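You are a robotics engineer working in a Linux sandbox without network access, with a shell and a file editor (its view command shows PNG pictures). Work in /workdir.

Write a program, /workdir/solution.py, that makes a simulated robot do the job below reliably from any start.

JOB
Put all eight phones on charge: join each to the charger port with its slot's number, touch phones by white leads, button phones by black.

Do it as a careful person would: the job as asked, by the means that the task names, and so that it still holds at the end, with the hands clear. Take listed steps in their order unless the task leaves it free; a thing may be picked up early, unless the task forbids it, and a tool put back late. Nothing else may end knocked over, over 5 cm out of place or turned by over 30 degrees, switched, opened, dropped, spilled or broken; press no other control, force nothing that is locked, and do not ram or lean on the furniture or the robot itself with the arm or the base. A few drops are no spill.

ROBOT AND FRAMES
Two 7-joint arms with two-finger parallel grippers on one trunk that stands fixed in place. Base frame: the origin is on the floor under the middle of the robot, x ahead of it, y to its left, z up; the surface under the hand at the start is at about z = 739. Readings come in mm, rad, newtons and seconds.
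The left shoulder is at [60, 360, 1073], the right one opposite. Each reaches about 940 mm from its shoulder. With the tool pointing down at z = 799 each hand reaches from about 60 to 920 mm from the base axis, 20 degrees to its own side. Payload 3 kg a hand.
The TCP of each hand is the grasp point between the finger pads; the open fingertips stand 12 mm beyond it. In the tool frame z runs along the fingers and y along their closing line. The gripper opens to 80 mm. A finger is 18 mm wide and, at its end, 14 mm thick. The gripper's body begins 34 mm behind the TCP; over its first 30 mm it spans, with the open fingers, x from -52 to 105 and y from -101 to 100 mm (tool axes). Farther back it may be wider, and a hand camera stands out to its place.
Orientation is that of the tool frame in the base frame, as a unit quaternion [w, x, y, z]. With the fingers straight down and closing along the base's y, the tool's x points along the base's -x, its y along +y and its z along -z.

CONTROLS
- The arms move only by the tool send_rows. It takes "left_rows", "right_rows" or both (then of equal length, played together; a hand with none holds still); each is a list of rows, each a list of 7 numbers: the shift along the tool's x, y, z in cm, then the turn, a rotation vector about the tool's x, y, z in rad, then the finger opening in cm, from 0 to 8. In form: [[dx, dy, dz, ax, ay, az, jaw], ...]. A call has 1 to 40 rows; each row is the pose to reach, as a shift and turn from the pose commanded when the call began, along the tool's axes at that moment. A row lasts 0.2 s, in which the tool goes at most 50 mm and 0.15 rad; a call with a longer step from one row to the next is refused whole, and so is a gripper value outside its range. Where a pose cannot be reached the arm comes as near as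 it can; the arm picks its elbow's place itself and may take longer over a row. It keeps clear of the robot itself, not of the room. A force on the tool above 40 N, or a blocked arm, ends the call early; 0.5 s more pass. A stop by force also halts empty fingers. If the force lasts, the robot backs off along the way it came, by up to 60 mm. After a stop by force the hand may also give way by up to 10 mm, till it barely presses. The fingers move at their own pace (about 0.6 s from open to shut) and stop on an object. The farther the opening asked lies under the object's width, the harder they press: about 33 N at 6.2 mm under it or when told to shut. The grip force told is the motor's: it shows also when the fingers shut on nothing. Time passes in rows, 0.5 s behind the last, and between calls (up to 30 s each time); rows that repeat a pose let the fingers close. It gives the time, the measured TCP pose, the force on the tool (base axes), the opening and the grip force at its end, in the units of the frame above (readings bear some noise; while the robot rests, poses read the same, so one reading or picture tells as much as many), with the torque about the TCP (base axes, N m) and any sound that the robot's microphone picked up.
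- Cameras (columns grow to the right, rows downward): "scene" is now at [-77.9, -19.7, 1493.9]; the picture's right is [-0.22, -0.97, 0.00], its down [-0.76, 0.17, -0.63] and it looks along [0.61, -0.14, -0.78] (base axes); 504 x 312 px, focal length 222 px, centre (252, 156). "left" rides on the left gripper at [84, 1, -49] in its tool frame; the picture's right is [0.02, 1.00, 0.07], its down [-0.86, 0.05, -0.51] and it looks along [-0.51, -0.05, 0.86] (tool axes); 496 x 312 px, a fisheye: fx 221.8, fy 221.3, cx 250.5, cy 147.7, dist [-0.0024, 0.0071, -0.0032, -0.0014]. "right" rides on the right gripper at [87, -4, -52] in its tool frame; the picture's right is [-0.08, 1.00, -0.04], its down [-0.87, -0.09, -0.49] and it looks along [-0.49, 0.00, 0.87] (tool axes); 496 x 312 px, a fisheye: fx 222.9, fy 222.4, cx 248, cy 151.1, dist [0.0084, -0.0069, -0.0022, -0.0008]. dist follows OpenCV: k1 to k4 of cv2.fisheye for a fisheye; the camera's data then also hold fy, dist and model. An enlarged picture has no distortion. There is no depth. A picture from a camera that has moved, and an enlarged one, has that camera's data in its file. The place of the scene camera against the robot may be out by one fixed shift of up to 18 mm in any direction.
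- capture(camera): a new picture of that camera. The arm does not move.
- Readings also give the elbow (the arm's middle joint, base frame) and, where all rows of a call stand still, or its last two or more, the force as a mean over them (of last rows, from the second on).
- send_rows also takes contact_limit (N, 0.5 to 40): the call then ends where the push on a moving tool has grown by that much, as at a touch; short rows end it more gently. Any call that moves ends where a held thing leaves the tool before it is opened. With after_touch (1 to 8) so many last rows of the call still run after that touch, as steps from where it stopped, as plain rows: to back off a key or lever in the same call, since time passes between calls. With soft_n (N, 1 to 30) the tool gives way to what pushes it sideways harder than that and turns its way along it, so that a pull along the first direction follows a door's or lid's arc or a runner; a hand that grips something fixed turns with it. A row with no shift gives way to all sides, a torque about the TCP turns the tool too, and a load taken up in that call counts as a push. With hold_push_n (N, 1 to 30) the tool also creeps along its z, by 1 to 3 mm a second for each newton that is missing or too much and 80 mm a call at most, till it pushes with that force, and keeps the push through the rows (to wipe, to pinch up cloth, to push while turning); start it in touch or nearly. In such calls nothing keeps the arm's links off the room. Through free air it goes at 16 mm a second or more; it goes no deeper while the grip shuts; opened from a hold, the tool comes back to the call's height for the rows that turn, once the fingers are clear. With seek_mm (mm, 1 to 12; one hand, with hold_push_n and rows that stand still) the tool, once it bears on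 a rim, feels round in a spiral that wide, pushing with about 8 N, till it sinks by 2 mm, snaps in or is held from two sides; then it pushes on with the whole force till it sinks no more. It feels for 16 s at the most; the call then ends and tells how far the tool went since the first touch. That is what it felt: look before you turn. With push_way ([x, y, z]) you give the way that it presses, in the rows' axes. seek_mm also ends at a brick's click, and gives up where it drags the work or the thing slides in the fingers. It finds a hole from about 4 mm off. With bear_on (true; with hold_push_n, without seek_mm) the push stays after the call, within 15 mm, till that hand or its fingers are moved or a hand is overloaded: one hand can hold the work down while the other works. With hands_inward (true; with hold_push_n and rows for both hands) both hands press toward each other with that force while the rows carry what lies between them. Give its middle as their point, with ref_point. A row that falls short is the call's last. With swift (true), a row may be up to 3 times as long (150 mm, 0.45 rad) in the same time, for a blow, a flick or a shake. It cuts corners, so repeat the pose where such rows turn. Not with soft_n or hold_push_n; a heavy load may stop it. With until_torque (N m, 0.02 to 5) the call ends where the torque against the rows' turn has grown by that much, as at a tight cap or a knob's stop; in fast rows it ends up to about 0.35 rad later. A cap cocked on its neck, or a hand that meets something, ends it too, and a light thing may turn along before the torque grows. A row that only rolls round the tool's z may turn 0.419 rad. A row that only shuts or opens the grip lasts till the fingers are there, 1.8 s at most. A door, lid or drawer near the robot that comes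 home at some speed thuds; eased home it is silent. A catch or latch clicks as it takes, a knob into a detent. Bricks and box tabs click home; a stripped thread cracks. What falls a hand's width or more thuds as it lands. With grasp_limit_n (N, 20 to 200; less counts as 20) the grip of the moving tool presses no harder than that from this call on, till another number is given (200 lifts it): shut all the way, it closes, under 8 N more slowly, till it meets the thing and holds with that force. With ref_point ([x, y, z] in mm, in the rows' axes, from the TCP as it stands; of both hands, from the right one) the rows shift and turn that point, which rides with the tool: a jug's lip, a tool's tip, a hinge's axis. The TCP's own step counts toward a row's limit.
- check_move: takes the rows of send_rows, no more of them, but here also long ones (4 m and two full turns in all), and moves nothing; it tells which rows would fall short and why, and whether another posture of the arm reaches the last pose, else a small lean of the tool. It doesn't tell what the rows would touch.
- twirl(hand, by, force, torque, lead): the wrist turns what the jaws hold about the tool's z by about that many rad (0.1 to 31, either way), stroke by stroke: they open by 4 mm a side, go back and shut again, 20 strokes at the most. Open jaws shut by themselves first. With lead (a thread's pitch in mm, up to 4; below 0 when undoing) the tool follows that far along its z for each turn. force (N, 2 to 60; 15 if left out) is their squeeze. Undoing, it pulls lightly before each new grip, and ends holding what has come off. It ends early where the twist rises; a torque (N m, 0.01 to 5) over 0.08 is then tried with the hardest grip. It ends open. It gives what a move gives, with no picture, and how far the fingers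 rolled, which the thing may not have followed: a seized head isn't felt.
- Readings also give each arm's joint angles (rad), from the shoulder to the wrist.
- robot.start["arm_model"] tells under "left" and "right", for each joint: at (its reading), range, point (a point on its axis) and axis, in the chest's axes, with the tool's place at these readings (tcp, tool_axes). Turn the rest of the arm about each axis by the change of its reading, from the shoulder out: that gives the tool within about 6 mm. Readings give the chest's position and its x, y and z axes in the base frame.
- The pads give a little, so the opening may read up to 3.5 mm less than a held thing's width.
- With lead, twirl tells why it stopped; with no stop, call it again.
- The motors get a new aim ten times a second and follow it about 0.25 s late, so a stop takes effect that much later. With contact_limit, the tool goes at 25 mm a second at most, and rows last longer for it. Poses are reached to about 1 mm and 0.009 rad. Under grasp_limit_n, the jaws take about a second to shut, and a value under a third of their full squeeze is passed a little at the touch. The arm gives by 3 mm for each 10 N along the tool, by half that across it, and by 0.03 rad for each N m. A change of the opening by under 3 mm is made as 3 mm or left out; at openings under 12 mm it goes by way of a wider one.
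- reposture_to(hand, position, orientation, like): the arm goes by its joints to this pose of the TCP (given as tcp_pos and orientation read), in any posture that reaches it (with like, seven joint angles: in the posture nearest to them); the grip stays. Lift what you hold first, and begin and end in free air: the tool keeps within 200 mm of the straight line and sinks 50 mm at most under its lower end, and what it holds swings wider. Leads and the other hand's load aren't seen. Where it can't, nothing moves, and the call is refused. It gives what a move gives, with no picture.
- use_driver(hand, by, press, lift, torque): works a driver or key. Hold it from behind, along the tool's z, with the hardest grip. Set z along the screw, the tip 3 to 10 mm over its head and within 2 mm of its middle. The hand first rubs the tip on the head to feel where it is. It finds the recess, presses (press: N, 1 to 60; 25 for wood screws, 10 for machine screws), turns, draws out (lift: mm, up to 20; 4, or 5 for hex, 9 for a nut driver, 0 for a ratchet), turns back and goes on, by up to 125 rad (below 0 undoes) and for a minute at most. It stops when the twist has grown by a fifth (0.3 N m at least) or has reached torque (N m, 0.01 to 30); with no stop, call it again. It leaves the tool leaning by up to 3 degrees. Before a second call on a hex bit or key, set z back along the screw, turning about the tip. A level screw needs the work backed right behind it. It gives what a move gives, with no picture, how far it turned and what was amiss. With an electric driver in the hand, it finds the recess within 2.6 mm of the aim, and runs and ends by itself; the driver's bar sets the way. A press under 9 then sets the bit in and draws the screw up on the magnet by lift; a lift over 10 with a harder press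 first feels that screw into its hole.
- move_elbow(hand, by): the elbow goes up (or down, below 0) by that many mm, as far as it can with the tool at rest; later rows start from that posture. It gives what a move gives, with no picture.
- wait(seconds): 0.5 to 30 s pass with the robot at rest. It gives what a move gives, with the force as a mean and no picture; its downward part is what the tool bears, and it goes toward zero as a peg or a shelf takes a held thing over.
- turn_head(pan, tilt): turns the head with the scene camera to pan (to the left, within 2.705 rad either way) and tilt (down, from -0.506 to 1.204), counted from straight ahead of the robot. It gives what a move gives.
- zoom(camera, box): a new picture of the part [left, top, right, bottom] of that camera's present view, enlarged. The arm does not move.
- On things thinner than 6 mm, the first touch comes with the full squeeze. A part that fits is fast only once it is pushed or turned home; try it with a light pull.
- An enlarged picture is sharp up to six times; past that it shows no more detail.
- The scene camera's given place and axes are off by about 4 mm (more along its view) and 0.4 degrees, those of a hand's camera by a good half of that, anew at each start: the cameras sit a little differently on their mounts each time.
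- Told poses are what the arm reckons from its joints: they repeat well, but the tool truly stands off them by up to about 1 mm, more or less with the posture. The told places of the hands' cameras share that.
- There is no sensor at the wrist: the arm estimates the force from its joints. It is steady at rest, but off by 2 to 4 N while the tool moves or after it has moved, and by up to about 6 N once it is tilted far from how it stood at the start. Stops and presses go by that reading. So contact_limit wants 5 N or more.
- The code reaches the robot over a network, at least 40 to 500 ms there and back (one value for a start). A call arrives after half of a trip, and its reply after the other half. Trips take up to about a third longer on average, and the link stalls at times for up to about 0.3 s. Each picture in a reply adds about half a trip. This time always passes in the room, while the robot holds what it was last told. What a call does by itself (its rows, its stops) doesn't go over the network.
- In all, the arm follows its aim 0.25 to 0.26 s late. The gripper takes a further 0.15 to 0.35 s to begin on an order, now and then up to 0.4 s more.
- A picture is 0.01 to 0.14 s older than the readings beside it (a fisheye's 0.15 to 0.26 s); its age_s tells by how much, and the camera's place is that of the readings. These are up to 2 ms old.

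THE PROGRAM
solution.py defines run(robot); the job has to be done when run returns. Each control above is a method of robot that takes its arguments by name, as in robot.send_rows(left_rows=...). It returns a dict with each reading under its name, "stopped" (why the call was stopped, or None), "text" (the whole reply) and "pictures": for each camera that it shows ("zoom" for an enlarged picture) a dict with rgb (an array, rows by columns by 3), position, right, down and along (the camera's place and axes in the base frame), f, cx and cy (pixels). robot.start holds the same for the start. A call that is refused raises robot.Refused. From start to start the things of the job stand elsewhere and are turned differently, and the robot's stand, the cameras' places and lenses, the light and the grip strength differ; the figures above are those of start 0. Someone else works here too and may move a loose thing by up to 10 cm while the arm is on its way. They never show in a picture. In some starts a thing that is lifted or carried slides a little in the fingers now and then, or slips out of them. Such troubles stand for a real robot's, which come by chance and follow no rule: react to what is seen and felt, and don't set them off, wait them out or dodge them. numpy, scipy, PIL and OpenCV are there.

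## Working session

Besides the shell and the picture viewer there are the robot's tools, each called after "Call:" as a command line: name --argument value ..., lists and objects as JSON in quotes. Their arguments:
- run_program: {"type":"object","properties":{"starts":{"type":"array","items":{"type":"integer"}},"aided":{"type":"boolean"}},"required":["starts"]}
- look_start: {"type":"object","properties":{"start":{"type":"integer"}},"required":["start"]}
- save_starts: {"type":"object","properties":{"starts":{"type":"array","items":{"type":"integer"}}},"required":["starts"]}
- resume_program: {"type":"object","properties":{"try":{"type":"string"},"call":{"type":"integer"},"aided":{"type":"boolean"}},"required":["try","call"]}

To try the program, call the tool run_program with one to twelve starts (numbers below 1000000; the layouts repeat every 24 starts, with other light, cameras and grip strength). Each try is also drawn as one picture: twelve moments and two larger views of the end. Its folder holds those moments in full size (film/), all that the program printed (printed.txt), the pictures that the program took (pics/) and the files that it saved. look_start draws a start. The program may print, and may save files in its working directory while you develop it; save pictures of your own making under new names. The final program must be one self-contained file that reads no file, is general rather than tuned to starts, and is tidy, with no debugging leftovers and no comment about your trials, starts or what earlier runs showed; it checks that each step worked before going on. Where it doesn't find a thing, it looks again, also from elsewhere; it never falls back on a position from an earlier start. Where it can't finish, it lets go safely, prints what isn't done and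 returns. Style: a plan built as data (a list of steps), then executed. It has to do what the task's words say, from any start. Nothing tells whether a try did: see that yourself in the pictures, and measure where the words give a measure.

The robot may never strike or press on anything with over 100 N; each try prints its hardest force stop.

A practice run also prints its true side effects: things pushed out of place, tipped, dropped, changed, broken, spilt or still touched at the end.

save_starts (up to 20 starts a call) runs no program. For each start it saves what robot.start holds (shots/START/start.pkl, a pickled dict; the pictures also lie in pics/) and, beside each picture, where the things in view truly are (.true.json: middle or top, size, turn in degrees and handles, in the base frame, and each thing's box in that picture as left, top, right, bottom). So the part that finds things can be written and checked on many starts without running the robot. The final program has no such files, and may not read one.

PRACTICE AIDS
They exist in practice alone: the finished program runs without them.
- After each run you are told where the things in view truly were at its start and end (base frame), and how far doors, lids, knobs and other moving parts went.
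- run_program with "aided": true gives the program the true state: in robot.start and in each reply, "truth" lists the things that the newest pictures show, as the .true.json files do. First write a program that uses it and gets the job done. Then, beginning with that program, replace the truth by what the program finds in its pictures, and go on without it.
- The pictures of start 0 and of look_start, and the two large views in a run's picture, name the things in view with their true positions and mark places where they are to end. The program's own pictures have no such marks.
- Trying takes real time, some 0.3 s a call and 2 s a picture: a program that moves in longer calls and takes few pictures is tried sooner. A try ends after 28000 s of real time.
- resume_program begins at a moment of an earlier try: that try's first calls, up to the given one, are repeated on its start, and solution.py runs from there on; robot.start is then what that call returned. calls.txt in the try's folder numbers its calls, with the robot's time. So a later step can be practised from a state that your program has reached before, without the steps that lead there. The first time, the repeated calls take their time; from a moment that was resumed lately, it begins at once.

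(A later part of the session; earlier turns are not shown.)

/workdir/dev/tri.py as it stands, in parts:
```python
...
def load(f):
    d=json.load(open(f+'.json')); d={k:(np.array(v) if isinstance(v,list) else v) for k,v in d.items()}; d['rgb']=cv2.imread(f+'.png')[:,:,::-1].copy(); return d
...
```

```bash
cd /workdir && cat parts/80_job.py; cat dev/lib.py dev/mk.py dev/sub.py
```

```text
# ---------------------------------------------------------------- the ways of a lead

HANGING = 435.0   # a lead held this high hangs clear of the bench
LANE_END = 400.0


def spots(xs, ys):
    return list(grid(xs, ys, [0]).reshape(-1, 3))


def lifted_clear(hold):
    """Where the hand goes to lift a lead off the bench, away from the rack."""
    x, y, _ = hold.centre
    return vec(np.clip(x, -70, 180), y if x < -40 else np.sign(y) * max(abs(y), 270), HANGING - min(hold.behind, 160))


def to_port(port, far_end):
    """The right hand's way to stand the hanging lead's end on a spot and lay the lead toward the port."""
    ending = way_in(port, CHARGER_PLUG)
    hang = far_end + vec(-30, -55, HANGING), attitude(-2.3, 0)
    middle = vec(-70, (hang[0][1] + 2 * ending[0][0][1]) / 3, 200), attitude(-2.5, 0)
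    return Way([], [hang, hang, raised(hang, -95), middle], ending)


def to_socket(socket, start):
    ending = way_in(socket, PHONE_PLUGS["white" if socket[0] > 128 else "black"])
    middle = vec(-20, (start[1] + socket[1]) / 2, ending[0][0][2])
    return Way([], [(middle, attitude(np.pi, -0.2))], ending)


def laying_out(hold, side, spot):
    """Ways to lift a lead clear and lay it from one side of the bench toward a spot, the held end last."""
    high = lifted_clear(hold)
    hang = vec(np.clip(spot[0], -90, 0), side * (min(side * spot[1] + 280, LANE_END) - 70), high[2])
    corner = vec(-70, high[1], high[2]) if side * hang[1] < 200 else (high + hang) / 2
    behind_rack = [raised(hold.pose(), 220)] * int(hold.centre[0] > 150 and abs(hold.centre[1]) < 270)
    least = wrapped(-side * np.pi / 2 - hold.yaw)
    for turned in (least, least - np.copysign(2 * np.pi, least))[:1 + (abs(least) > 2)]:
        aloft = [(place, hold.tool(share * turned, 0)) for place, share in zip((high, corner, hang), (0, 0.5, 1))]
        end = hold.pose(spot + side * min(hold.behind, 60) * EY, turned)
        yield Way(hold.opening, [*behind_rack, *aloft, aloft[-1], raised(aloft[-1], -75)], [raised(end, 60), end])


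def shifting(hold, spot, yaw):
    """The way to lay a plugged lead's free end on a spot."""
    end = hold.pose(spot - hold.behind * heading(yaw), wrapped(yaw - hold.yaw))
    return Way(hold.opening, [], [raised(end, 70), end])


def dragging(hold):
    """Ways to draw a lead over the bench, from the wall into the open."""
    for y in np.sign(hold.centre[1]) * vec(400, 370):
        path = [hold.pose(vec(x, y, 0)) for x in (min(hold.centre[0], 235), 90)]
        yield Way(hold.opening, [], [*hold.opening, *path])


# ---------------------------------------------------------------- the job

class Job:
    def __init__(self, robot):
        self.robot = robot
        self.arms = self.left, self.right = Arm(robot, "left"), Arm(robot, "right")
        self.left.other, self.right.other = self.right, self.left
        self.random = np.random.default_rng(0)
        self.sockets = SOCKETS
        self.in_port = {}      # port number: the spot to which its lead's end was laid
        self.in_phone = set()
        self.lane = None       # the latest chart of the left side
        self.tried = []        # the spots and holds used for the present lead
        self.other_ends = []   # where the other leads' phone plugs lay when the present lead was taken

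    def clear_view(self):
        for arm in self.arms:
            if not arm.swing(PARKED):
                raise Setback(f"the {arm.name} arm can't be parked")

    def find_station(self):
        find_station(self.robot, self.arms)

    def calibrate(self):
        self.sockets = calibrate(self.arms)

    @property
    def obstacles(self):
        """What is in the way of a hand at the bench, with the plugs that stand in the charger."""
        return FIXTURES + [box(PORTS[n] - (12, 10, 0), PORTS[n] + (12, 10, 60)) for n in self.in_port]

    def meeting_place(self, least, most, height):
        """A place in front of the charger, as near to the robot's middle as y may be."""
        origin, axes = self.left.frame
        middle = (vec(origin[0] - 120, -30, 0) - origin) @ axes
        return vec(-120, np.clip(middle[1], least, most), height)

    def wear(self, spot, reach=60):
        """How often places near this one have been tried in vain."""
        return sum(max(0, 1 - np.linalg.norm((spot - earlier)[:2]) / reach) for earlier in self.tried)

    def charts(self, colour, stands):
        """Charts from one stand after another, each given with its side of the bench."""
        return filter(None, (survey(self.arms, side, stand, colour) for side, stand in stands))

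    def reach_for(self, arms, holds, ways):
        """Bring an arm above the first hold from which it can go one of its ways."""
        for hold in holds:
            able = [arm for arm in sorted(arms, key=lambda arm: -arm.side * hold.centre[1])
                    if len(arm.postures(hold.opening))]
            for arm, way, *plans in best_plans((arm, way) for way in islice(ways(hold), 4) for arm in able):
                arm.other.park()
                chain = arm.set_out(way, *plans)
                if chain:
                    self.tried.append(hold.centre)
                    note("reach", arm.name, hold.plug.colour, hold.plug.kind.width, hold.centre, np.degrees(hold.yaw), "hold", hold.behind, hold.skew, hold.lift, "to", way.ending[-1][0])  # dev
                    return arm, hold, way, chain
        return None, None, None, None

    def move_lead(self, chart, plugs, ways):
        """Take a lead where that is easiest and lay it another way; returns where."""
        rated = [(drawback + 150 * self.wear(hold.centre, 30) + self.random.uniform(0, 15), hold)
                 for plug in plugs for drawback, hold in any_holds(chart, plug, self.obstacles)]
        holds = [hold for _, hold in sorted(rated, key=lambda pair: pair[0])]

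        def at_wall(hold):
            return hold.behind > BODY and hold.centre[0] > 190

        arm, hold, way, chain = self.reach_for(self.arms, holds[:40],
                                               lambda hold: dragging(hold) if at_wall(hold) else ways(hold))
        if not arm:
            self.tried += [plug.place for plug in plugs]
            raise Setback("no hand has room to take the lead")
        note("move_lead", arm.name, hold.plug.colour, hold.plug.kind.width)  # dev
        rise = take_hold(arm, hold)
        if at_wall(hold):
            arm.follow([raised(pose, rise + 1.5) for pose in way.ending[2:]], pace=12)
        else:
            carry(arm, [hold.opening[0], *chain, raised(way.ending[-1], 16)])
            arm.follow([raised(way.ending[-1], rise + 2)], pace=3, contact_limit=8)
        release(arm)
        self.tried.append(way.ending[-1][0])
        return way.ending[-1][0]

    def pass_and_plug_in(self, chart, plug, place, mouth, way_on):
        """Take a plug as it lies, pass it to the right hand and seat it; False if it can't be taken so."""
        def start(hold):
            return lifted_clear(hold) if plug.kind is CHARGER_PLUG else hold.opening[0][0]

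        def ways(hold):
            held = held_pose(plug, hold.pose(), plug.on_edge * np.pi / 2)
            return (way for way, _ in offers(hold, held, start(hold), place))

        arm, hold, _, _ = self.reach_for([self.left], front_holds(chart, plug, self.obstacles), ways)
        if arm:
            meeting = hold_out(self.left, hold, start(hold), place)
            plug_in(self.right, plug.kind, take_over(self.right, plug.kind, meeting, way_on), mouth)
        return bool(arm)

    def end_spots(self, number, chart, cord):
        """Spots for the free end of the lead in a port, the best first."""
        port = PORTS[number]

        def cost(spot):
            confusion = sum(np.linalg.norm(spot - other) < 55 for other in self.other_ends)
            crowding = chart.littered(spot, np.pi / 2, (-90, 20), (0.5, 45), cord)
            return (abs(np.linalg.norm(spot - port) - 310) / 150 + abs(spot[0] + 85) / 100
                    + confusion + crowding / 400 + self.wear(spot))

        return sorted(spots([-120, -90, -60], port[1] + np.arange(160, 291, 26)), key=cost)

    def loose_plugs(self, colour):
        """A chart with plugs of loose leads, charger plugs if any show. The left side is cleared first."""
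        def hopeful(plugs):
            return sorted((plug for plug in plugs if self.wear(plug.place, 20) < 2), key=lambda plug: plug.place[0])

        stands = [OVER_SIDE if colour == "white" and not self.tried else OVER_LANE, OVER_BACK, OVER_SIDE]
        for chart in self.charts(colour, [(side, stand) for stand in stands for side in (1, -1)]):
            self.lane = chart if chart.side > 0 else self.lane
            if hopeful(chart.ends) and not hopeful(chart.chargers):
                others = self.charts(colour, [(chart.side, OVER_BACK)])
                chart = next((other for other in others if hopeful(other.chargers)), chart)
            if hopeful(chart.chargers + chart.ends):
                return chart, hopeful(chart.chargers) or hopeful(chart.ends)
        raise Setback(f"no loose {colour} lead is to be seen")

    def lay_ready(self, chart, plugs):
        """Move a lead to where the left hand can take its plug."""
        side, cord = 1 if plugs[0].place[1] > -60 else -1, chart.cord(plugs[0])

        def cost(spot):
            hands = [(spot + vec(0, -15, 12), attitude(np.pi / 2 + spring, 0)) for spring in (-0.6, 0, 0.6)]
            cramped = sum(hand_gap(hand, self.obstacles) < 20 for hand in hands)
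            return (cramped / 2 + abs(spot[1] - 190) / 400 + abs(spot[0] + 80) / 100 + self.wear(spot)
                    + (self.lane or chart).littered(spot, np.pi / 2, (-35, 36), (0.5, 40), cord) / 300)

        best = sorted(spots([-115, -85], [30, 90, 150, 210]) + spots([-50, 0][:1 + side], [215]), key=cost)[:3]
        self.move_lead(chart, plugs, lambda hold: (way for spot in best for way in laying_out(hold, side, spot)))

    def leave_port(self, number):
        """Withdraw the right hand the way it came, so that a cord that it takes along falls on the bench."""
        self.left.park()
        self.right.glide(jaw=60)
        hang = to_port(PORTS[number], self.in_port[number]).through[0]
        self.right.travel(self.right.postures([hang]))

    def plug_charger(self, number):
        port, place = PORTS[number], self.meeting_place(20, 200, HANGING)
        for _ in range(5):
            chart, plugs = self.loose_plugs(COLOURS[number])
            for plug in plugs:
                if plug.kind is not CHARGER_PLUG or chart.side < 0 or self.wear(plug.place, 10) > 1:
                    continue
                own_end = chart.partner(plug)
                self.other_ends = [end.place for end in chart.ends if end is not own_end]
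                far_end = self.end_spots(number, chart, chart.cord(plug))[0]
                note("far end", far_end)  # dev
                if self.pass_and_plug_in(chart, plug, place, port, to_port(port, far_end)):
                    self.in_port[number], self.tried = far_end, []
                    return self.leave_port(number)
            self.lay_ready(chart, plugs)
        raise Setback(f"no {COLOURS[number]} lead could be laid ready")

    def free_end(self, number):
        """A chart with the phone plug of the lead in that port, if it shows."""
        port, expected = PORTS[number], self.in_port[number]
        for chart in self.charts(COLOURS[number], [(1, OVER_LANE), (1, OVER_SIDE), (-1, OVER_LANE)]):
            taken = [chart.partner(plug) for plug in chart.chargers]
            taken += [end for end in chart.ends for place in self.other_ends if np.linalg.norm(end.place - place) < 8]
            merits = {end: end.likeness + 0.1 * unit(end.place - port) @ heading(end.yaw)
                      - np.linalg.norm(end.place - expected) / 4000
                      for end in chart.ends if end not in taken and np.linalg.norm(end.place - port) < CORD + 30}
            if merits and len(chart.ends) > len(chart.chargers) - (chart.side > 0):
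                return chart, max(merits, key=merits.get)
        return None, None

    def lay_anew(self, number):
        """Unplug a lead, to stand its free end on the bench as it is plugged in again."""
        port, far_end = PORTS[number], self.in_port[number]
        self.left.park()
        self.right.heard = ""
        try:
            chain = pull_out(self.right, port, to_port(port, far_end))
        finally:
            if "pop" in self.right.heard:
                del self.in_port[number]
        plug_in(self.right, CHARGER_PLUG, chain, port)
        self.in_port[number] = far_end
        self.leave_port(number)

    def plug_phone(self, number):
        port, socket = PORTS[number], self.sockets[number]
        place = self.meeting_place(port[1] - 100, port[1] + 170, 230)
        for _ in range(4):
            chart, plug = self.free_end(number)
            if not plug or self.wear(plug.place, 20) > 2.5:
                self.lay_anew(number)
                continue
            note("free end", plug.place, np.degrees(plug.yaw), "off", plug.place - self.in_port[number])  # dev
            if self.wear(plug.place, 10) <= 1 and self.pass_and_plug_in(chart, plug, place, socket, to_socket(socket, place)):
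                self.in_phone.add(number)
                return
            best = self.end_spots(number, chart, chart.cord(plug)[:40])[:3]
            self.in_port[number] = (1, 1, 0) * self.move_lead(
                chart, [plug], lambda hold: (shifting(hold, spot, bearing(spot - port)) for spot in best))
        raise Setback("the lead's free end could not be taken")

    def connect(self, number):
        try:
            if number not in self.in_port:
                self.plug_charger(number)
                snapshot(self, self.index)  # dev
            self.plug_phone(number)
            self.tried = []
        except Setback as setback:
            note("SETBACK", setback)  # dev
            self.free_hands(number)
            raise

    def free_hands(self, number):
        """Lay down what a hand still holds, with the lead stretched out."""
        for arm in self.arms:
            if arm.jaw == 0 and arm.opening > 1 and arm.position[2] > 40:
                spot = vec(-85, 190, 0)
                put_down(arm, [self.in_port[number]] if number in self.in_port
                         else [spot + vec(0, 160 * arm.side, HANGING), spot])
            elif arm.jaw == 0 or arm.position[2] < 100:
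                release(arm)

    def withdraw(self):
        for arm in self.arms:
            arm.park()
        self.robot.zoom(camera="scene", box=[190, 90, 314, 190])  # dev


PLAN = [("clear_view",), ("find_station",), ("calibrate",),
        *(("connect", number) for number in range(8, 0, -1)),
        ("withdraw",)]
TRIES = 4


def run(robot):
    robot, job, first = dev_start(robot)  # dev
    for job.index, (name, *arguments) in list(enumerate(PLAN))[first:]:
        for attempt in range(TRIES):
            note("STEP", name, *arguments)  # dev
            snapshot(job, job.index)  # dev
            try:
                getattr(job, name)(*arguments)
                break
            except Setback as setback:
                note("setback", setback)  # dev
        else:
            print("Not done:", name, *arguments)
            if name != "connect":
                return job.withdraw()
import glob,sys,json,os,time,pickle
for _f in sorted(glob.glob('/workdir/parts/*.py')): exec(compile(open(_f).read(),_f,'exec'))
sys.path.insert(0,'/workdir/dev')
from tri import load
from mont import mont
np.set_printoptions(precision=2,suppress=True,linewidth=170)
def save(img,name='a'): cv2.imwrite(f'/workdir/pics/{name}.png',np.clip(img,0,255).astype(np.uint8)[:,:,::-1])
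def tile(ims,cols):
    H=max(i.shape[0] for i in ims);W=max(i.shape[1] for i in ims);rows=-(-len(ims)//cols)
    o=np.zeros((rows*(H+2),cols*(W+2),3),np.float32)
    for k,i in enumerate(ims): o[k//cols*(H+2):k//cols*(H+2)+i.shape[0],k%cols*(W+2):k%cols*(W+2)+i.shape[1]]=i
    return o
def picof(run,call):
    calls=[l.split() for l in open(f'{run}/calls.txt')]
    z=[int(c[0]) for c in calls if len(c)>3 and c[3]=='zoom']
    files=sorted(glob.glob(f'{run}/pics/*_zoom.png'),key=lambda f:int(os.path.basename(f).split('_')[0]))
    z=z[len(z)-len(files):]
    return load(files[z.index(call)][:-4])
def px(p,s=1): return (int(round((519-p[1])*s)),int(round((329-p[0])*s)))
def draw(chart,plugs=(),lines=(),layer=None):
    im=np.ascontiguousarray(np.clip((chart.image if layer is None else np.dstack([layer]*3))[::-1,::-1],0,255).astype(np.uint8))
    for l in lines:
        for p in l: cv2.circle(im,px(p),1,(0,255,255),-1)
    for p in plugs:
        c=(255,0,0) if p.kind is CHARGER_PLUG else (0,255,0)
        cv2.line(im,px(p.at(-24)),px(p.at(0)),c,1);cv2.circle(im,px(p.at(p.kind.pin)),2,c,-1)
        cv2.putText(im,f'{p.likeness:.2f}',px(p.place+vec(12,20,0)),0,.4,c,1)
    return im
def charts(s,r='012'):
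    run=f'runs/{r}_start{s}';d=pickle.load(open(run+'/frames.pkl','rb'))
    return {n:Chart([View(picof(run,k),d[n][0],d[n][1]) for k in d[n][2]]) for n in d}
KINDS={16:CHARGER_PLUG,12:PHONE_PLUGS['white'],10:PHONE_PLUGS['black'],9.5:PHONE_PLUGS['black'],12.4:PHONE_PLUGS['white']}
def asview(d):
    v=View.__new__(View); v.__dict__.update(d); v.blurred={}; return v
def overlay(v,edges,s=1,col=(0,255,0)):
    im=cv2.resize(np.ascontiguousarray(v.picture['rgb']),None,fx=s,fy=s,interpolation=cv2.INTER_CUBIC)
    for a,b in (v.pixels(edges)+.5)*s-.5: cv2.line(im,tuple(int(x*16) for x in a),tuple(int(x*16) for x in b),col,1,cv2.LINE_AA,4)
    return im
def fits(run):
    for f in sorted(glob.glob(run+'/fit*.pkl'),key=lambda f:int(f.split('fit')[-1][:-4])):
        d,w,pose=pickle.load(open(f,'rb'))[:3]; yield asview(d),KINDS[w],pose
class Mock:
    class Refused(Exception): pass
    def __init__(s,n):
        s.start=pickle.load(open(f'/workdir/shots/{n}/start.pkl','rb')); s.state=dict(s.start); s.n=0
        s.link={h:Linkage(s.start['arm_model'][h],vec(*s.start['chest position']),BASE) for h in ('left','right')}
    def put(s,h,q):
        p,T=[a[0] for a in s.link[h].forward(np.array(q)[None])[:2]]
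        s.state=dict(s.state,**{h+'_joint angles':list(q),h+'_tcp_pos':p,h+'_orientation':np.roll(Rotation.from_matrix(T).as_quat(),1)},stopped=None,text=''); s.n+=1; return s.state
    def reposture_to(s,hand,position,orientation,like): return s.put(hand,like)
    def send_rows(s,**k):
        h='left' if 'left_rows' in k else 'right'; q=np.array(s.state[h+'_joint angles'])[None]; p,T=[a[0] for a in s.link[h].forward(q)[:2]]; ok=True
        for r in np.array(k[h+'_rows']): q,g=s.link[h].inverse(q,p+T@r[:3]*10,T@turn(r[3:6]),5); ok&=g[0]
        r=s.put(h,q[0]); r['text']='' if ok else 'out of reach'; return r
def mock(n):
    r=Mock(n); L,R=Arm(r,'left'),Arm(r,'right'); L.other,R.other=R,L
    d=pickle.load(open(f'/workdir/runs/012_start{n}/frames.pkl','rb'))
    for a in (L,R): a.set_frame(d[a.name][0]); a.swing(PARKED)
    return L,R
def trace(run):
    out=[];f=open(f'/workdir/runs/{run}/trace.pkl','rb')
    while True:
        try: out.append(pickle.load(f))
        except EOFError: return out
def state(run,call):
    import re
    n=max(k for k in (int(re.findall(r'state(\d+)',f)[0]) for f in glob.glob(f'/workdir/runs/{run}/state*.pkl')) if k<=call)
    return pickle.load(open(f'/workdir/runs/{run}/state{n}.pkl','rb'))
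def mock_at(run,call):
    st=state(run,call); r=Mock.__new__(Mock); r.start=st['start']
    for p in r.start['pictures'].values(): p['rgb']=np.zeros(p['rgb'],np.uint8)
    r.n=0; r.link={h:Linkage(r.start['arm_model'][h],vec(*r.start['chest position']),BASE) for h in ('left','right')}
    r.state=[t[3] for t in trace(run) if t[0]<=call and 'left_tcp_pos' in t[3]][-1]
    job=Job(r); job.__dict__.update(st['job'])
    for a in job.arms: a.__dict__.update(st['arms'][a.name]); a.reply=r.state; a.set_frame(a.frame)
    return job
Mock.check_move=lambda s,**k: {'text':'all'}
KINDS[12.5]=PHONE_PLUGS['white']
def plug_over(v,kind,pose,s=1):
    e=plug_edges(kind,((v.place-pose[0])@pose[1])[None])[0]@pose[1].T+pose[0]; return overlay(v,e,s)
def oldfits(run):
    for f in sorted(glob.glob(f'/workdir/runs/{run}/fit*.pkl'),key=lambda f:int(f.split('fit')[-1][:-4])):
        d,w,found,pose,lim=pickle.load(open(f,'rb')); yield asview(d),KINDS[w],found,pose,lim
import re
def pk(run,name,call):
    n=max(k for k in (int(re.findall(name+r'(\d+)',f)[0]) for f in glob.glob(f'/workdir/runs/{run}/{name}*.pkl')) if k<=call)
    return n,[asview(t) if isinstance(t,dict) else t for t in pickle.load(open(f'/workdir/runs/{run}/{name}{n}.pkl','rb'))]
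def crop(im,v,point,r,size=240,s=1,g=0.7):
    c=(v.pixels(point)+.5)*s-.5; k=size/(2*r*v.scale(point)*s)
    return 255*(cv2.warpAffine(im,np.array([[k,0,size/2-k*c[0]],[0,k,size/2-k*c[1]]]),(size,size),flags=cv2.INTER_LINEAR)/255.)**g
def label(im,t):
    im=np.ascontiguousarray(im.clip(0,255).astype(np.uint8)); cv2.putText(im,t,(3,13),0,.45,(255,255,0),1); return im
def plug_over(v,kind,pose,s=1,whole=True):
    e=plug_edges(kind,((v.place-pose[0])@pose[1])[None],whole)[0]@pose[1].T+pose[0]; return overlay(v,e,s)
_Z={}
def zoomat(run,call):
    if run not in _Z:
        z=[t[0] for t in trace(run) if t[1]=='zoom']
        files=sorted(glob.glob(f'/workdir/runs/{run}/pics/*_zoom.png'),key=lambda f:int(os.path.basename(f).split('_')[0]))
        _Z[run]=dict(zip(z,files)),{t[0]:t[2]['camera'] for t in trace(run) if t[1]=='zoom'}
    p=load(_Z[run][0][call][:-4]); p['call']=call; a=state(run,call)['arms'][_Z[run][1][call]]
    return View(p,a['frame'],a['mount_error'])
def chartat(run,call): return Chart([zoomat(run,c) for c in range(call-4,call+1)])
"""mk.py [run call] [extra.py]: builds solution.py, with the state for a resume"""
import sys,glob,base64,re
a=sys.argv[1:]
src=''.join(open(f).read() for f in sorted(glob.glob('/workdir/parts/*.py')))
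if a and a[-1].endswith('.py'): src+='\n'+open(a.pop()).read()
if a:
    run,call=a[0],int(a[1])
    n=max(k for k in (int(re.findall(r'state(\d+)',f)[0]) for f in glob.glob(f'/workdir/runs/{run}/state*.pkl')) if k<=call)
    src=src.replace('RESUME = None',f'RESUME = ({call}, {base64.b64encode(open(f"/workdir/runs/{run}/state{n}.pkl","rb").read())!r})')
    print('state',n)
compile(src,'solution.py','exec')
open('/workdir/solution.py','w').write(src)
def sub(f,*pairs):
    s=open('/workdir/parts/'+f).read()
    for a,b in zip(pairs[::2],pairs[1::2]):
        assert s.count(a)==1,(f,a,s.count(a)); s=s.replace(a,b)
    open('/workdir/parts/'+f,'w').write(s)
def between(f,a,b,new):
    s=open('/workdir/parts/'+f).read(); assert s.count(a)==1,(a,s.count(a)); i=s.index(a); j=s.index(b,i+1) if b else len(s)
    open('/workdir/parts/'+f,'w').write(s[:i]+new+s[j:])
```

```bash
cd /workdir && ls; ls dev; ls shots; python - <<'E'
import json,glob
for s in (14,20):
    f=sorted(glob.glob(f'shots/{s}/pics/*scene*.true.json'))[0]
    d=json.load(open(f))
    print(type(d), len(d))
    for t in (d if isinstance(d,list) else d.get('things',[]))[:40]: print({k:v for k,v in t.items() if k!='box'})
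    break
E
```

```text
dev
parts
parts_017
parts_018
parts_019
parts_021
parts_022
parts_023
pics
runs
shots
solution.py
start0
af.py
base.py
bkin.py
ch.py
chk.py
end.py
fv.py
ins.py
kin.py
land.py
last.sh
lg.py
lib.py
mk.py
mont.py
plan.py
plugs.pkl
reach.py
sh.py
show.py
sub.py
sum.py
sv.py
swings.pkl
t1.py
t_collect.py
t_gap.py
t_meet.py
t_one.py
t_way.py
tri.py
x_anew.py
x_close.py
x_two.py
0
1
10
11
12
13
14
15
16
17
18
19
2
20
21
22
23
3
4
5
6
7
8
9
<class 'dict'> 2
{'name': 'charging lead', 'centre': [638.0, 168.0, 744.0], 'corners': [[604.0, 84.0, 742.0], [646.0, 80.0, 742.0], [672.0, 229.0, 743.0], [624.0, 235.0, 743.0]], 'top_z': 751.0}
{'name': 'charger plug', 'centre': [602.0, 64.0, 742.0], 'size': [16.0, 9.0, 41.0], 'yaw': 174.0, 'tilt': 90, 'foot_top_z': [738.0, 747.0]}
{'name': 'phone plug', 'centre': [644.0, 62.0, 742.0], 'size': [12.0, 8.0, 38.0], 'yaw': 174.0, 'tilt': 90, 'foot_top_z': [738.0, 746.0]}
{'name': 'charging lead', 'centre': [643.0, 233.0, 740.0], 'corners': [[605.0, 296.0, 739.0], [651.0, 142.0, 742.0], [691.0, 155.0, 742.0], [635.0, 309.0, 739.0]], 'top_z': 743.0}
{'name': 'charger plug', 'centre': [657.0, 123.0, 742.0], 'size': [16.0, 9.0, 41.0], 'yaw': -161.0, 'tilt': 90, 'foot_top_z': [738.0, 747.0]}
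{'name': 'phone plug', 'centre': [697.0, 138.0, 742.0], 'size': [12.0, 8.0, 38.0], 'yaw': -161.0, 'tilt': 90, 'foot_top_z': [738.0, 746.0]}
{'name': 'charging lead', 'centre': [607.0, -500.0, 740.0], 'corners': [[582.0, -571.0, 739.0], [611.0, -575.0, 739.0], [638.0, -413.0, 742.0], [597.0, -409.0, 742.0]], 'top_z': 743.0}
{'name': 'charger plug', 'centre': [599.0, -389.0, 742.0], 'size': [16.0, 9.0, 41.0], 'yaw': -6.0, 'tilt': 90, 'foot_top_z': [738.0, 747.0]}
{'name': 'phone plug', 'centre': [640.0, -395.0, 742.0], 'size': [12.0, 8.0, 38.0], 'yaw': -6.0, 'tilt': 90, 'foot_top_z': [738.0, 746.0]}
{'name': 'charging lead', 'centre': [759.0, -415.0, 740.0], 'corners': [[728.0, -484.0, 739.0], [757.0, -490.0, 739.0], [798.0, -332.0, 742.0], [757.0, -323.0, 742.0]], 'top_z': 743.0}
{'name': 'charging lead', 'centre': [410.0, 144.0, 740.0], 'corners': [[377.0, 209.0, 739.0], [413.0, 52.0, 742.0], [453.0, 63.0, 742.0], [408.0, 220.0, 739.0]], 'top_z': 743.0}
{'name': 'charger plug', 'centre': [418.0, 33.0, 742.0], 'size': [16.0, 9.0, 41.0], 'yaw': -165.0, 'tilt': 90, 'foot_top_z': [738.0, 747.0]}
{'name': 'phone plug', 'centre': [459.0, 42.0, 742.0], 'size': [10.0, 10.0, 46.0], 'yaw': -165.0, 'tilt': 90, 'foot_top_z': [738.0, 747.0]}
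{'name': 'charging lead', 'centre': [546.0, 242.0, 740.0], 'corners': [[523.0, 312.0, 739.0], [535.0, 151.0, 742.0], [576.0, 156.0, 742.0], [555.0, 318.0, 739.0]], 'top_z': 743.0}
{'name': 'charger plug', 'centre': [537.0, 132.0, 742.0], 'size': [16.0, 9.0, 41.0], 'yaw': -174.0, 'tilt': 90, 'foot_top_z': [738.0, 747.0]}
{'name': 'phone plug', 'centre': [579.0, 134.0, 742.0], 'size': [10.0, 10.0, 46.0], 'yaw': -174.0, 'tilt': 90, 'foot_top_z': [738.0, 747.0]}
```

```bash
cd /workdir && cat dev/ch.py dev/sum.py dev/end.py dev/lg.py dev/chk.py dev/sv.py dev/af.py; python dev/ch.py 023 2 1 0:380,13:566,12:399,8:138
```

```text
"""ch.py RUN COLS SCALE start:call ...: the latest charts up to these calls"""
import sys,glob,cv2,numpy as np
run,cols,sc=sys.argv[1],int(sys.argv[2]),float(sys.argv[3]); ims=[]
for a in sys.argv[4:]:
    s,cs=a.split(':')
    for c in cs.split(','):
        f=[f for f in sorted(glob.glob(f'/workdir/runs/{run}_start{s}/chart*.png'),key=lambda f:f[-8:]) if int(f[-8:-4])<=int(c)][-1]
        im=cv2.imread(f); left=f[-9]!='R'
        im=im[10:540,50:600] if left else im[10:540,440:990]
        im=cv2.resize((255*(im/255.)**0.7).astype(np.uint8),None,fx=sc,fy=sc,interpolation=cv2.INTER_AREA); cv2.putText(im,f'{s}:{int(f[-8:-4])}',(4,14),0,.5,(0,255,255),1); ims.append(im)
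H,W=ims[0].shape[:2]; o=np.zeros((-(-len(ims)//cols)*(H+2),cols*(W+2),3),np.uint8)
for k,i in enumerate(ims): o[k//cols*(H+2):k//cols*(H+2)+H,k%cols*(W+2):k%cols*(W+2)+W]=i
cv2.imwrite('/workdir/pics/a.png',o)
"""sum.py RUN [starts]: one compact line of events for each try"""
import sys,glob,re
CODES={"free end":"END","met something above the b":"MET","do not hold":"HOLD","not where":"GONE","another kind":"KIND","was stopped":"STOP","not go in":"NOGO","not snap":"NOSNAP","has room":"ROOM","laid ready":"READY","to be seen":"NONE"}
for f in sorted(glob.glob(f'/workdir/runs/{sys.argv[1]}_start*/log.txt'),key=lambda f:int(re.findall(r'start(\d+)',f)[0])):
    s=re.findall(r'start(\d+)',f)[0]
    if sys.argv[2:] and s not in sys.argv[2:]: continue
    out=[];probes=0;cur=None;seen={}
    for l in open(f):
        m=re.match(r'\[(\d+) (\d+)s\] +(.*)',l)
        if not m: continue
        c,t,x=m.groups(); w=x.split()
        if x.startswith('STEP connect'):
            if w[2]!=cur: out.append(f'#{w[2]}@{c}'); seen={}
            cur=w[2]
        elif w[0]=='rock':
            if out[-1]!='r': out.append('r')
        elif w[0]=='probe': probes+=1
        elif w[0]=='SEATED': out.append(('C' if w[1]=='16' else 'P')+(str(probes) if probes>1 else '')); probes=0
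        elif w[0]=='move_lead': out.append('m' if w[3]=='16' else 's')
        elif w[0]=='SETBACK': out.append(f'!{c}:'+next((v for k,v in CODES.items() if k in x),' '.join(w[1:]).replace('the ','')[:20])); probes=0
        elif w[0] in('UNPLUG','PRESS','REFUSED','CANNOT','STOPPED','SHORT','FORCE','PULLED','MOVED','EMPTY','HEARD','ROLLED'):
            if w[0] in seen: out[seen[w[0]]]=out[seen[w[0]]].rstrip('+')+'+'
            else: seen[w[0]]=len(out); out.append(f'{w[0]}@{c}')
    print(s,f'({t}s):',re.sub(r'\b([ms]) (?=[ms]\b)',r'\1',' '.join(out)))
"""end.py RUN [starts]: last pictures"""
exec(open('/workdir/dev/lib.py').read())
ims=[]
for d in sorted(glob.glob(f'/workdir/runs/{sys.argv[1]}_start*'),key=lambda f:int(f.split('start')[-1])):
    s=d.split('start')[-1]
    if sys.argv[2:] and s not in sys.argv[2:]: continue
    f=sorted(glob.glob(d+'/pics/*_zoom.png'),key=lambda f:int(os.path.basename(f).split('_')[0]))[-1]
    ims.append(label(cv2.resize(cv2.imread(f)[...,::-1],(450,362),interpolation=cv2.INTER_AREA),s))
save(tile(ims,min(3,len(ims)) if len(ims)!=4 else 2))
"""lg.py RUN START FROM TO [regex]: the log, compact"""
import sys,re
run,s,a,b=sys.argv[1:5]; pat=sys.argv[5] if sys.argv[5:] else '^(?!fit|partners|plans)'
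for l in open(f'/workdir/runs/{run}_start{s}/log.txt'):
    m=re.match(r'\[(\d+) (\d+)s\] +(.*)',l)
    if m and int(a)<=int(m.group(1))<=int(b) and re.search(pat,m.group(3)):
        x=re.sub(r'(-?\d{2,})\.\d*',lambda k:str(round(float(k.group(0)))),m.group(3)); x=re.sub(r'([1-9]\.\d)\d',r'\1',x)
        print(m.group(1),re.sub(r' +',' ',x).replace('[ ','[').replace(' ]',']')[:200])
import ast,builtins
src=open('/workdir/solution.py').read(); t=ast.parse(src)
names={n.id for n in ast.walk(t) if isinstance(n,ast.Name) and isinstance(n.ctx,ast.Load)}
defs={n.id for n in ast.walk(t) if isinstance(n,ast.Name) and not isinstance(n.ctx,ast.Load)}|{n.name for n in ast.walk(t) if isinstance(n,(ast.FunctionDef,ast.ClassDef,ast.ExceptHandler))}|{a.arg for a in ast.walk(t) if isinstance(a,ast.arg)}|{(a.asname or a.name) for a in ast.walk(t) if isinstance(a,ast.alias)}
attrs={n.attr for n in ast.walk(t) if isinstance(n,ast.Attribute)}
print('undefined',names-defs-set(dir(builtins)),'unused',defs-names-attrs)
"""sv.py RUN COLS SIZE R start:call,...: sight pictures upright, with overlays"""
exec(open('/workdir/dev/lib.py').read())
def up(v,im,sc,pt,r,size):
    u=-v.axes[2,:2]; ang=np.degrees(np.arctan2(u[0],u[1])); c=(v.pixels(pt)+.5)*sc-.5
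    M=cv2.getRotationMatrix2D(tuple(c),-ang,size/(2*r*v.scale(pt)*sc)); M[:,2]+=size/2-c
    return 255*(cv2.warpAffine(im,M,(size,size),flags=cv2.INTER_LINEAR).clip(0,255)/255.)**.75
run,cols,size,r=sys.argv[1],int(sys.argv[2]),int(sys.argv[3]),float(sys.argv[4]); ims=[]; mode=sys.argv.pop() if ':' not in sys.argv[-1] else ''
for a in sys.argv[5:]:
    s,cs=a.split(':')
    for c in cs.split(','):
        n,d=pk(f'{run}_start{s}','fit',int(c)); *views,w,found,pose,lim=d; k=KINDS[w]
        if mode=='refit': found=fit_plug(views,k,pose,lim,views[1:])[0]
        for v in views:
            mid=found[0]+0*found[1][:,0]; sc=max(1,size/(2*r*v.scale(mid)))
            im=cv2.resize(v.picture['rgb'],None,fx=sc,fy=sc,interpolation=cv2.INTER_CUBIC) if mode=='raw' else plug_over(v,k,found,sc,v is views[0])
            ims.append(label(up(v,im,sc,mid,r,size),f'{s}:{n}'))
save(tile(ims,cols))
"""af.py RUN COLS SIZE start:call,...: pictures after letting go"""
exec(open('/workdir/dev/lib.py').read())
run,cols,size=sys.argv[1],int(sys.argv[2]),int(sys.argv[3]); ims=[]
for a in sys.argv[4:]:
    s,cs=a.split(':')
    for c in cs.split(','):
        n,(v,)=pk(f'{run}_start{s}','after',int(c)); im=v.picture['rgb']; up=-v.axes[2,:2]; ang=np.degrees(np.arctan2(up[0],up[1]))
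        M=cv2.getRotationMatrix2D((im.shape[1]/2,im.shape[0]/2),-ang,size/max(im.shape)); M[:,2]+=size/2-np.array(im.shape[1::-1])/2
        ims.append(label(255*(cv2.warpAffine(im,M,(size,size),flags=cv2.INTER_AREA)/255.)**.7,f'{s}:{n}'))
save(tile(ims,cols))Traceback (most recent call last):
  File "/workdir/dev/ch.py", line 5, in <module>
    s,cs=a.split(':')
    ^^^^
ValueError: too many values to unpack (expected 2)
```

```bash
cd /workdir && python dev/ch.py 023 3 0.8 0:380 13:566 12:399 8:138 2:1908 6:1738
```

```text
(no output)
```

View /workdir/pics/a.png

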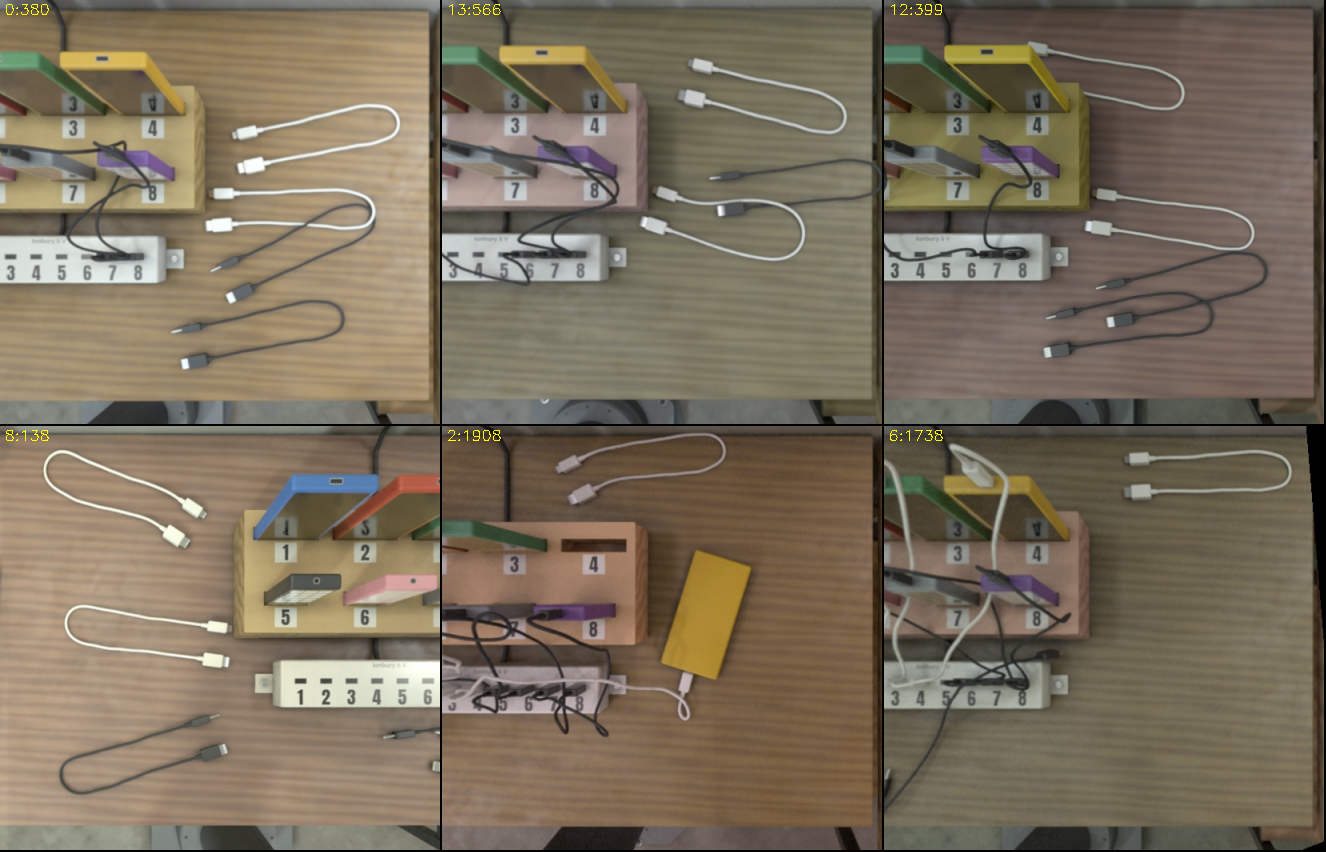

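```bash
cd /workdir && python dev/sum.py 023; python dev/lg.py 023 8 130 175; cat dev/land.py
```

```text
0 (2269s): #8@34 C P #7@201 C P #6@361 m C P #5@577 REFUSED@603+ m C P #4@790 REFUSED@826 C P #3@944 m C P #2@1127 m C ROLLED@1286 REFUSED@1295 r PRESS@1335 #1@1347 !1363:ROOM !1380:ROOM !1398:ROOM !1447:NONE
2 (2709s): #8@39 REFUSED@54+ SHORT@60+ CANNOT@69+ !255:hands can't meet !287:STOP C P #7@462 C UNPLUG@553 !557:fingers met somethin P #6@627 mm ROLLED@754 C2 P #5@904 m r C2 P #4@1134 C s REFUSED@1271+ r PRESS@1361 #3@1374 HEARD@1375+ C2 UNPLUG@1464 C REFUSED@1524+ SHORT@1525+ P #2@1683 m C REFUSED@1832+ P #1@1892 !1911:ROOM !1936:ROOM !1962:ROOM s HEARD@2002+ STOPPED@2006 !2006:STOP
4 (2032s): #8@34 C P #7@192 C P #6@346 m C P #5@550 m C STOPPED@705 P #4@752 C r P #3@911 m C r P #2@1104 m r C ROLLED@1265 P #1@1311 mm ROLLED@1409 REFUSED@1420 C P
5 (2180s): #8@39 C P #7@222 C P #6@376 m C P #5@581 m C P #4@784 C P #3@937 m STOPPED@951 !951:MET m C ROLLED@1110 P #2@1153 m !1171:HOLD mm C P #1@1402 s !1426:MET s C P
6 (2906s): #8@39 C P #7@200 C P #6@358 m r C P #5@566 m C r PRESS@773 !792:NOGO HEARD@794 UNPLUG@820+ !824:fingers met somethin !857:fingers met somethin !893:fingers met somethin #4@893 r C P #3@1049 mm C P2 #2@1266 m r !1494:NOGO ROLLED@1532+ r C STOPPED@1595 !1595:right arm met someth HEARD@1596 UNPLUG@1625 !1630:HOLD P #1@1698 !1707:ROOM !1715:ROOM !1723:ROOM m !1748:HOLD
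7 (2462s): #8@39 C P #7@191 r C UNPLUG@278 !282:fingers met somethin P #6@353 m r C r PRESS@562 !581:NOGO UNPLUG@606+ !610:fingers met somethin !642:fingers met somethin !676:fingers met somethin #5@676 m C P #4@881 C P #3@1038 m C UNPLUG@1170 !1174:fingers met somethin P #2@1239 m C P #1@1441 m C !1610:HOLD ROLLED@1642 r P REFUSED@1688
8 (1656s): #8@39 C s !149:MET s STOPPED@173 !173:MET s !197:MET s !220:MET #7@224 C UNPLUG@314 !318:fingers met somethin P #6@389 !407:ROOM !423:ROOM !441:ROOM s !465:MET #5@469 s !500:HOLD s !532:MET s !565:HOLD s !596:MET #4@600 C P #3@756 m C UNPLUG@891 !895:fingers met somethin REFUSED@906 P #2@962 m C ROLLED@1121 REFUSED@1129 P #1@1166 !1184:ROOM !1218:ROOM !1253:ROOM !1296:ROOM
9 (2694s): #8@39 r C P #7@208 r C UNPLUG@300 HEARD@304 C P #6@419 C P #5@574 m C !714:left arm finds no wa P #4@787 C REFUSED@873 P #3@948 m C UNPLUG@1076 HEARD@1080 C REFUSED@1135+ P #2@1204 m C P #1@1411 mm C ROLLED@1598 REFUSED@1607 P
10 (2483s): #8@39 C P #7@192 HEARD@193 r C P #6@347 m C P #5@550 m r C P #4@748 C P #3@902 !911:ROOM m C ROLLED@1064 REFUSED@1072 P4 #2@1140 !1150:ROOM m STOPPED@1180 HEARD@1180 !1180:STOP m REFUSED@1231+ C ROLLED@1338 P2 #1@1394 m STOPPED@1408+ !1408:MET m !1442:MET m !1478:HOLD m !1513:MET
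11 (2342s): #8@39 C P #7@201 C UNPLUG@292 !296:fingers met somethin P #6@366 m C P #5@579 m C P2 #4@806 C P2 #3@972 m C UNPLUG@1080 HEARD@1084 C P #2@1195 m C ROLLED@1355 REFUSED@1363 P #1@1401 m C P
12 (1562s): #8@34 C P #7@192 C s P #6@384 m C P #5@587 m !619:HOLD m HEARD@667 C2 P #4@835 C P #3@993 m C ROLLED@1140 REFUSED@1149 !1158:left arm finds no wa HEARD@1163 !1164:left arm finds no wa !1164:left arm finds no wa !1164:left arm finds no wa #2@1164 !1164:left arm finds no wa !1164:left arm finds no wa !1164:left arm finds no wa !1164:left arm finds no wa #1@1164 !1164:left arm finds no wa !1164:left arm finds no wa !1164:left arm finds no wa !1164:left arm finds no wa
13 (1316s): #8@34 C P #7@192 r C P #6@347 m C P #5@551 m HEARD@636 C P #4@755 m C ROLLED@902 !918:left arm finds no wa HEARD@924 !924:left arm finds no wa !924:left arm finds no wa !924:left arm finds no wa #3@924 !924:left arm finds no wa !924:left arm finds no wa !924:left arm finds no wa !924:left arm finds no wa #2@924 !924:left arm finds no wa !924:left arm finds no wa !924:left arm finds no wa !924:left arm finds no wa #1@924 !924:left arm finds no wa !924:left arm finds no wa !924:left arm finds no wa !924:left arm finds no wa
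139 identify black 16 0.98 is 16 0.56 0.30 [-86 196 5.3] [-75 5.3 29]
140 identify black 9.5 0.97 is 9.5 0.45 0.49 [-46 209 5.9] [-74 2.7 -8.6]
141 identify black 9.5 0.95 is 9.5 0.49 0.62 [-68 -20 7.5] [98 -4.8 3.3]
142 identify black 16 0.76 is 16 0.45 0.41 [-60 -96 5.5] [-88 4.5 77]
142 plugs [(16, -86, 196, -75, 29, 0.98), (9.5, -46, 209, -74, -9, 0.97), (9.5, -68, -20, 98, 3, 0.95)]
142 free end [-68 -20 7.5] 98 off [22 -101 7.5]
142 front 9.5 [-68 -20 7.5] 98 [(0, 5), (0, 4), (0, 3), (0, 3), (0, 1)]
143 no route 20 [-0.76 -0.45 0.01 2.2 0.01 1.3 -0.] [-0.85 -0.84 1.7 2.6 1.2 0.61 0.24]
146 reach right black 9.5 [-58 -83 7.5] 102 hold 64 1.0 -0.25 to [-63 24 14]
146 move_lead right black 9.5
149 touch 10 [-0.6 0.4 1.4]
149 SETBACK the fingers met something above the bench
153 setback the fingers met something above the bench
153 STEP connect 8
163 identify black 16 0.98 is 16 0.57 0.30 [-86 197 5.3] [-75 5.5 29]
164 identify black 9.5 0.97 is 9.5 0.44 0.49 [-46 209 5.9] [-74 2.8 81]
165 identify black 9.5 0.94 is 9.5 0.49 0.62 [-67 -21 7.4] [97 -4.5 3.4]
166 identify black 16 0.79 is 16 0.44 0.43 [-70 -104 6.6] [-97 -0.71 80]
166 plugs [(16, -86, 197, -75, 29, 0.98), (9.5, -46, 209, -74, 81, 0.97), (9.5, -67, -21, 97, 3, 0.94)]
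166 free end [-67 -21 7.4] 97 off [23 -102 7.4]
166 front 9.5 [-67 -21 7.4] 97 [(0, 5), (0, 4), (0, 3), (0, 3), (0, 1)]
171 reach right black 9.5 [-62 -68 7.4] 97 hold 48 2.1 -0.45 to [-70 36 15]
171 move_lead right black 9.5
173 STOPPED send_rows stopped in row 2 (right hand): the force on the tool passed its limit at 40 N (the readings are from after the stop); the commanded pose is now the measured one
173 touch 25 [-0.39 1.5 -0.9]
173 SETBACK the fingers met something above the bench
import glob,re,sys,numpy as np
D={}
for f in sorted(glob.glob(f'/workdir/runs/{sys.argv[1]}_start*/log.txt')):
    aim=None
    for l in open(f):
        if 'STEP connect' in l: n=int(l.split()[-1])
        m=re.search(r'far end \[(.*?)\]',l)
        if m: aim=np.array(m[1].split(),float)
        m=re.search(r'free end \[(.*?)\] (\S+)',l)
        if m and aim is not None:
            p=np.array(m[1].split(),float); D.setdefault(n,[]).append(f'{aim[0]:.0f},{aim[1]:.0f}>{p[0]:.0f},{p[1]-aim[1]:.0f},{float(m[2]):.0f}'); aim=None
for n in D: print(n,' '.join(D[n]))
```

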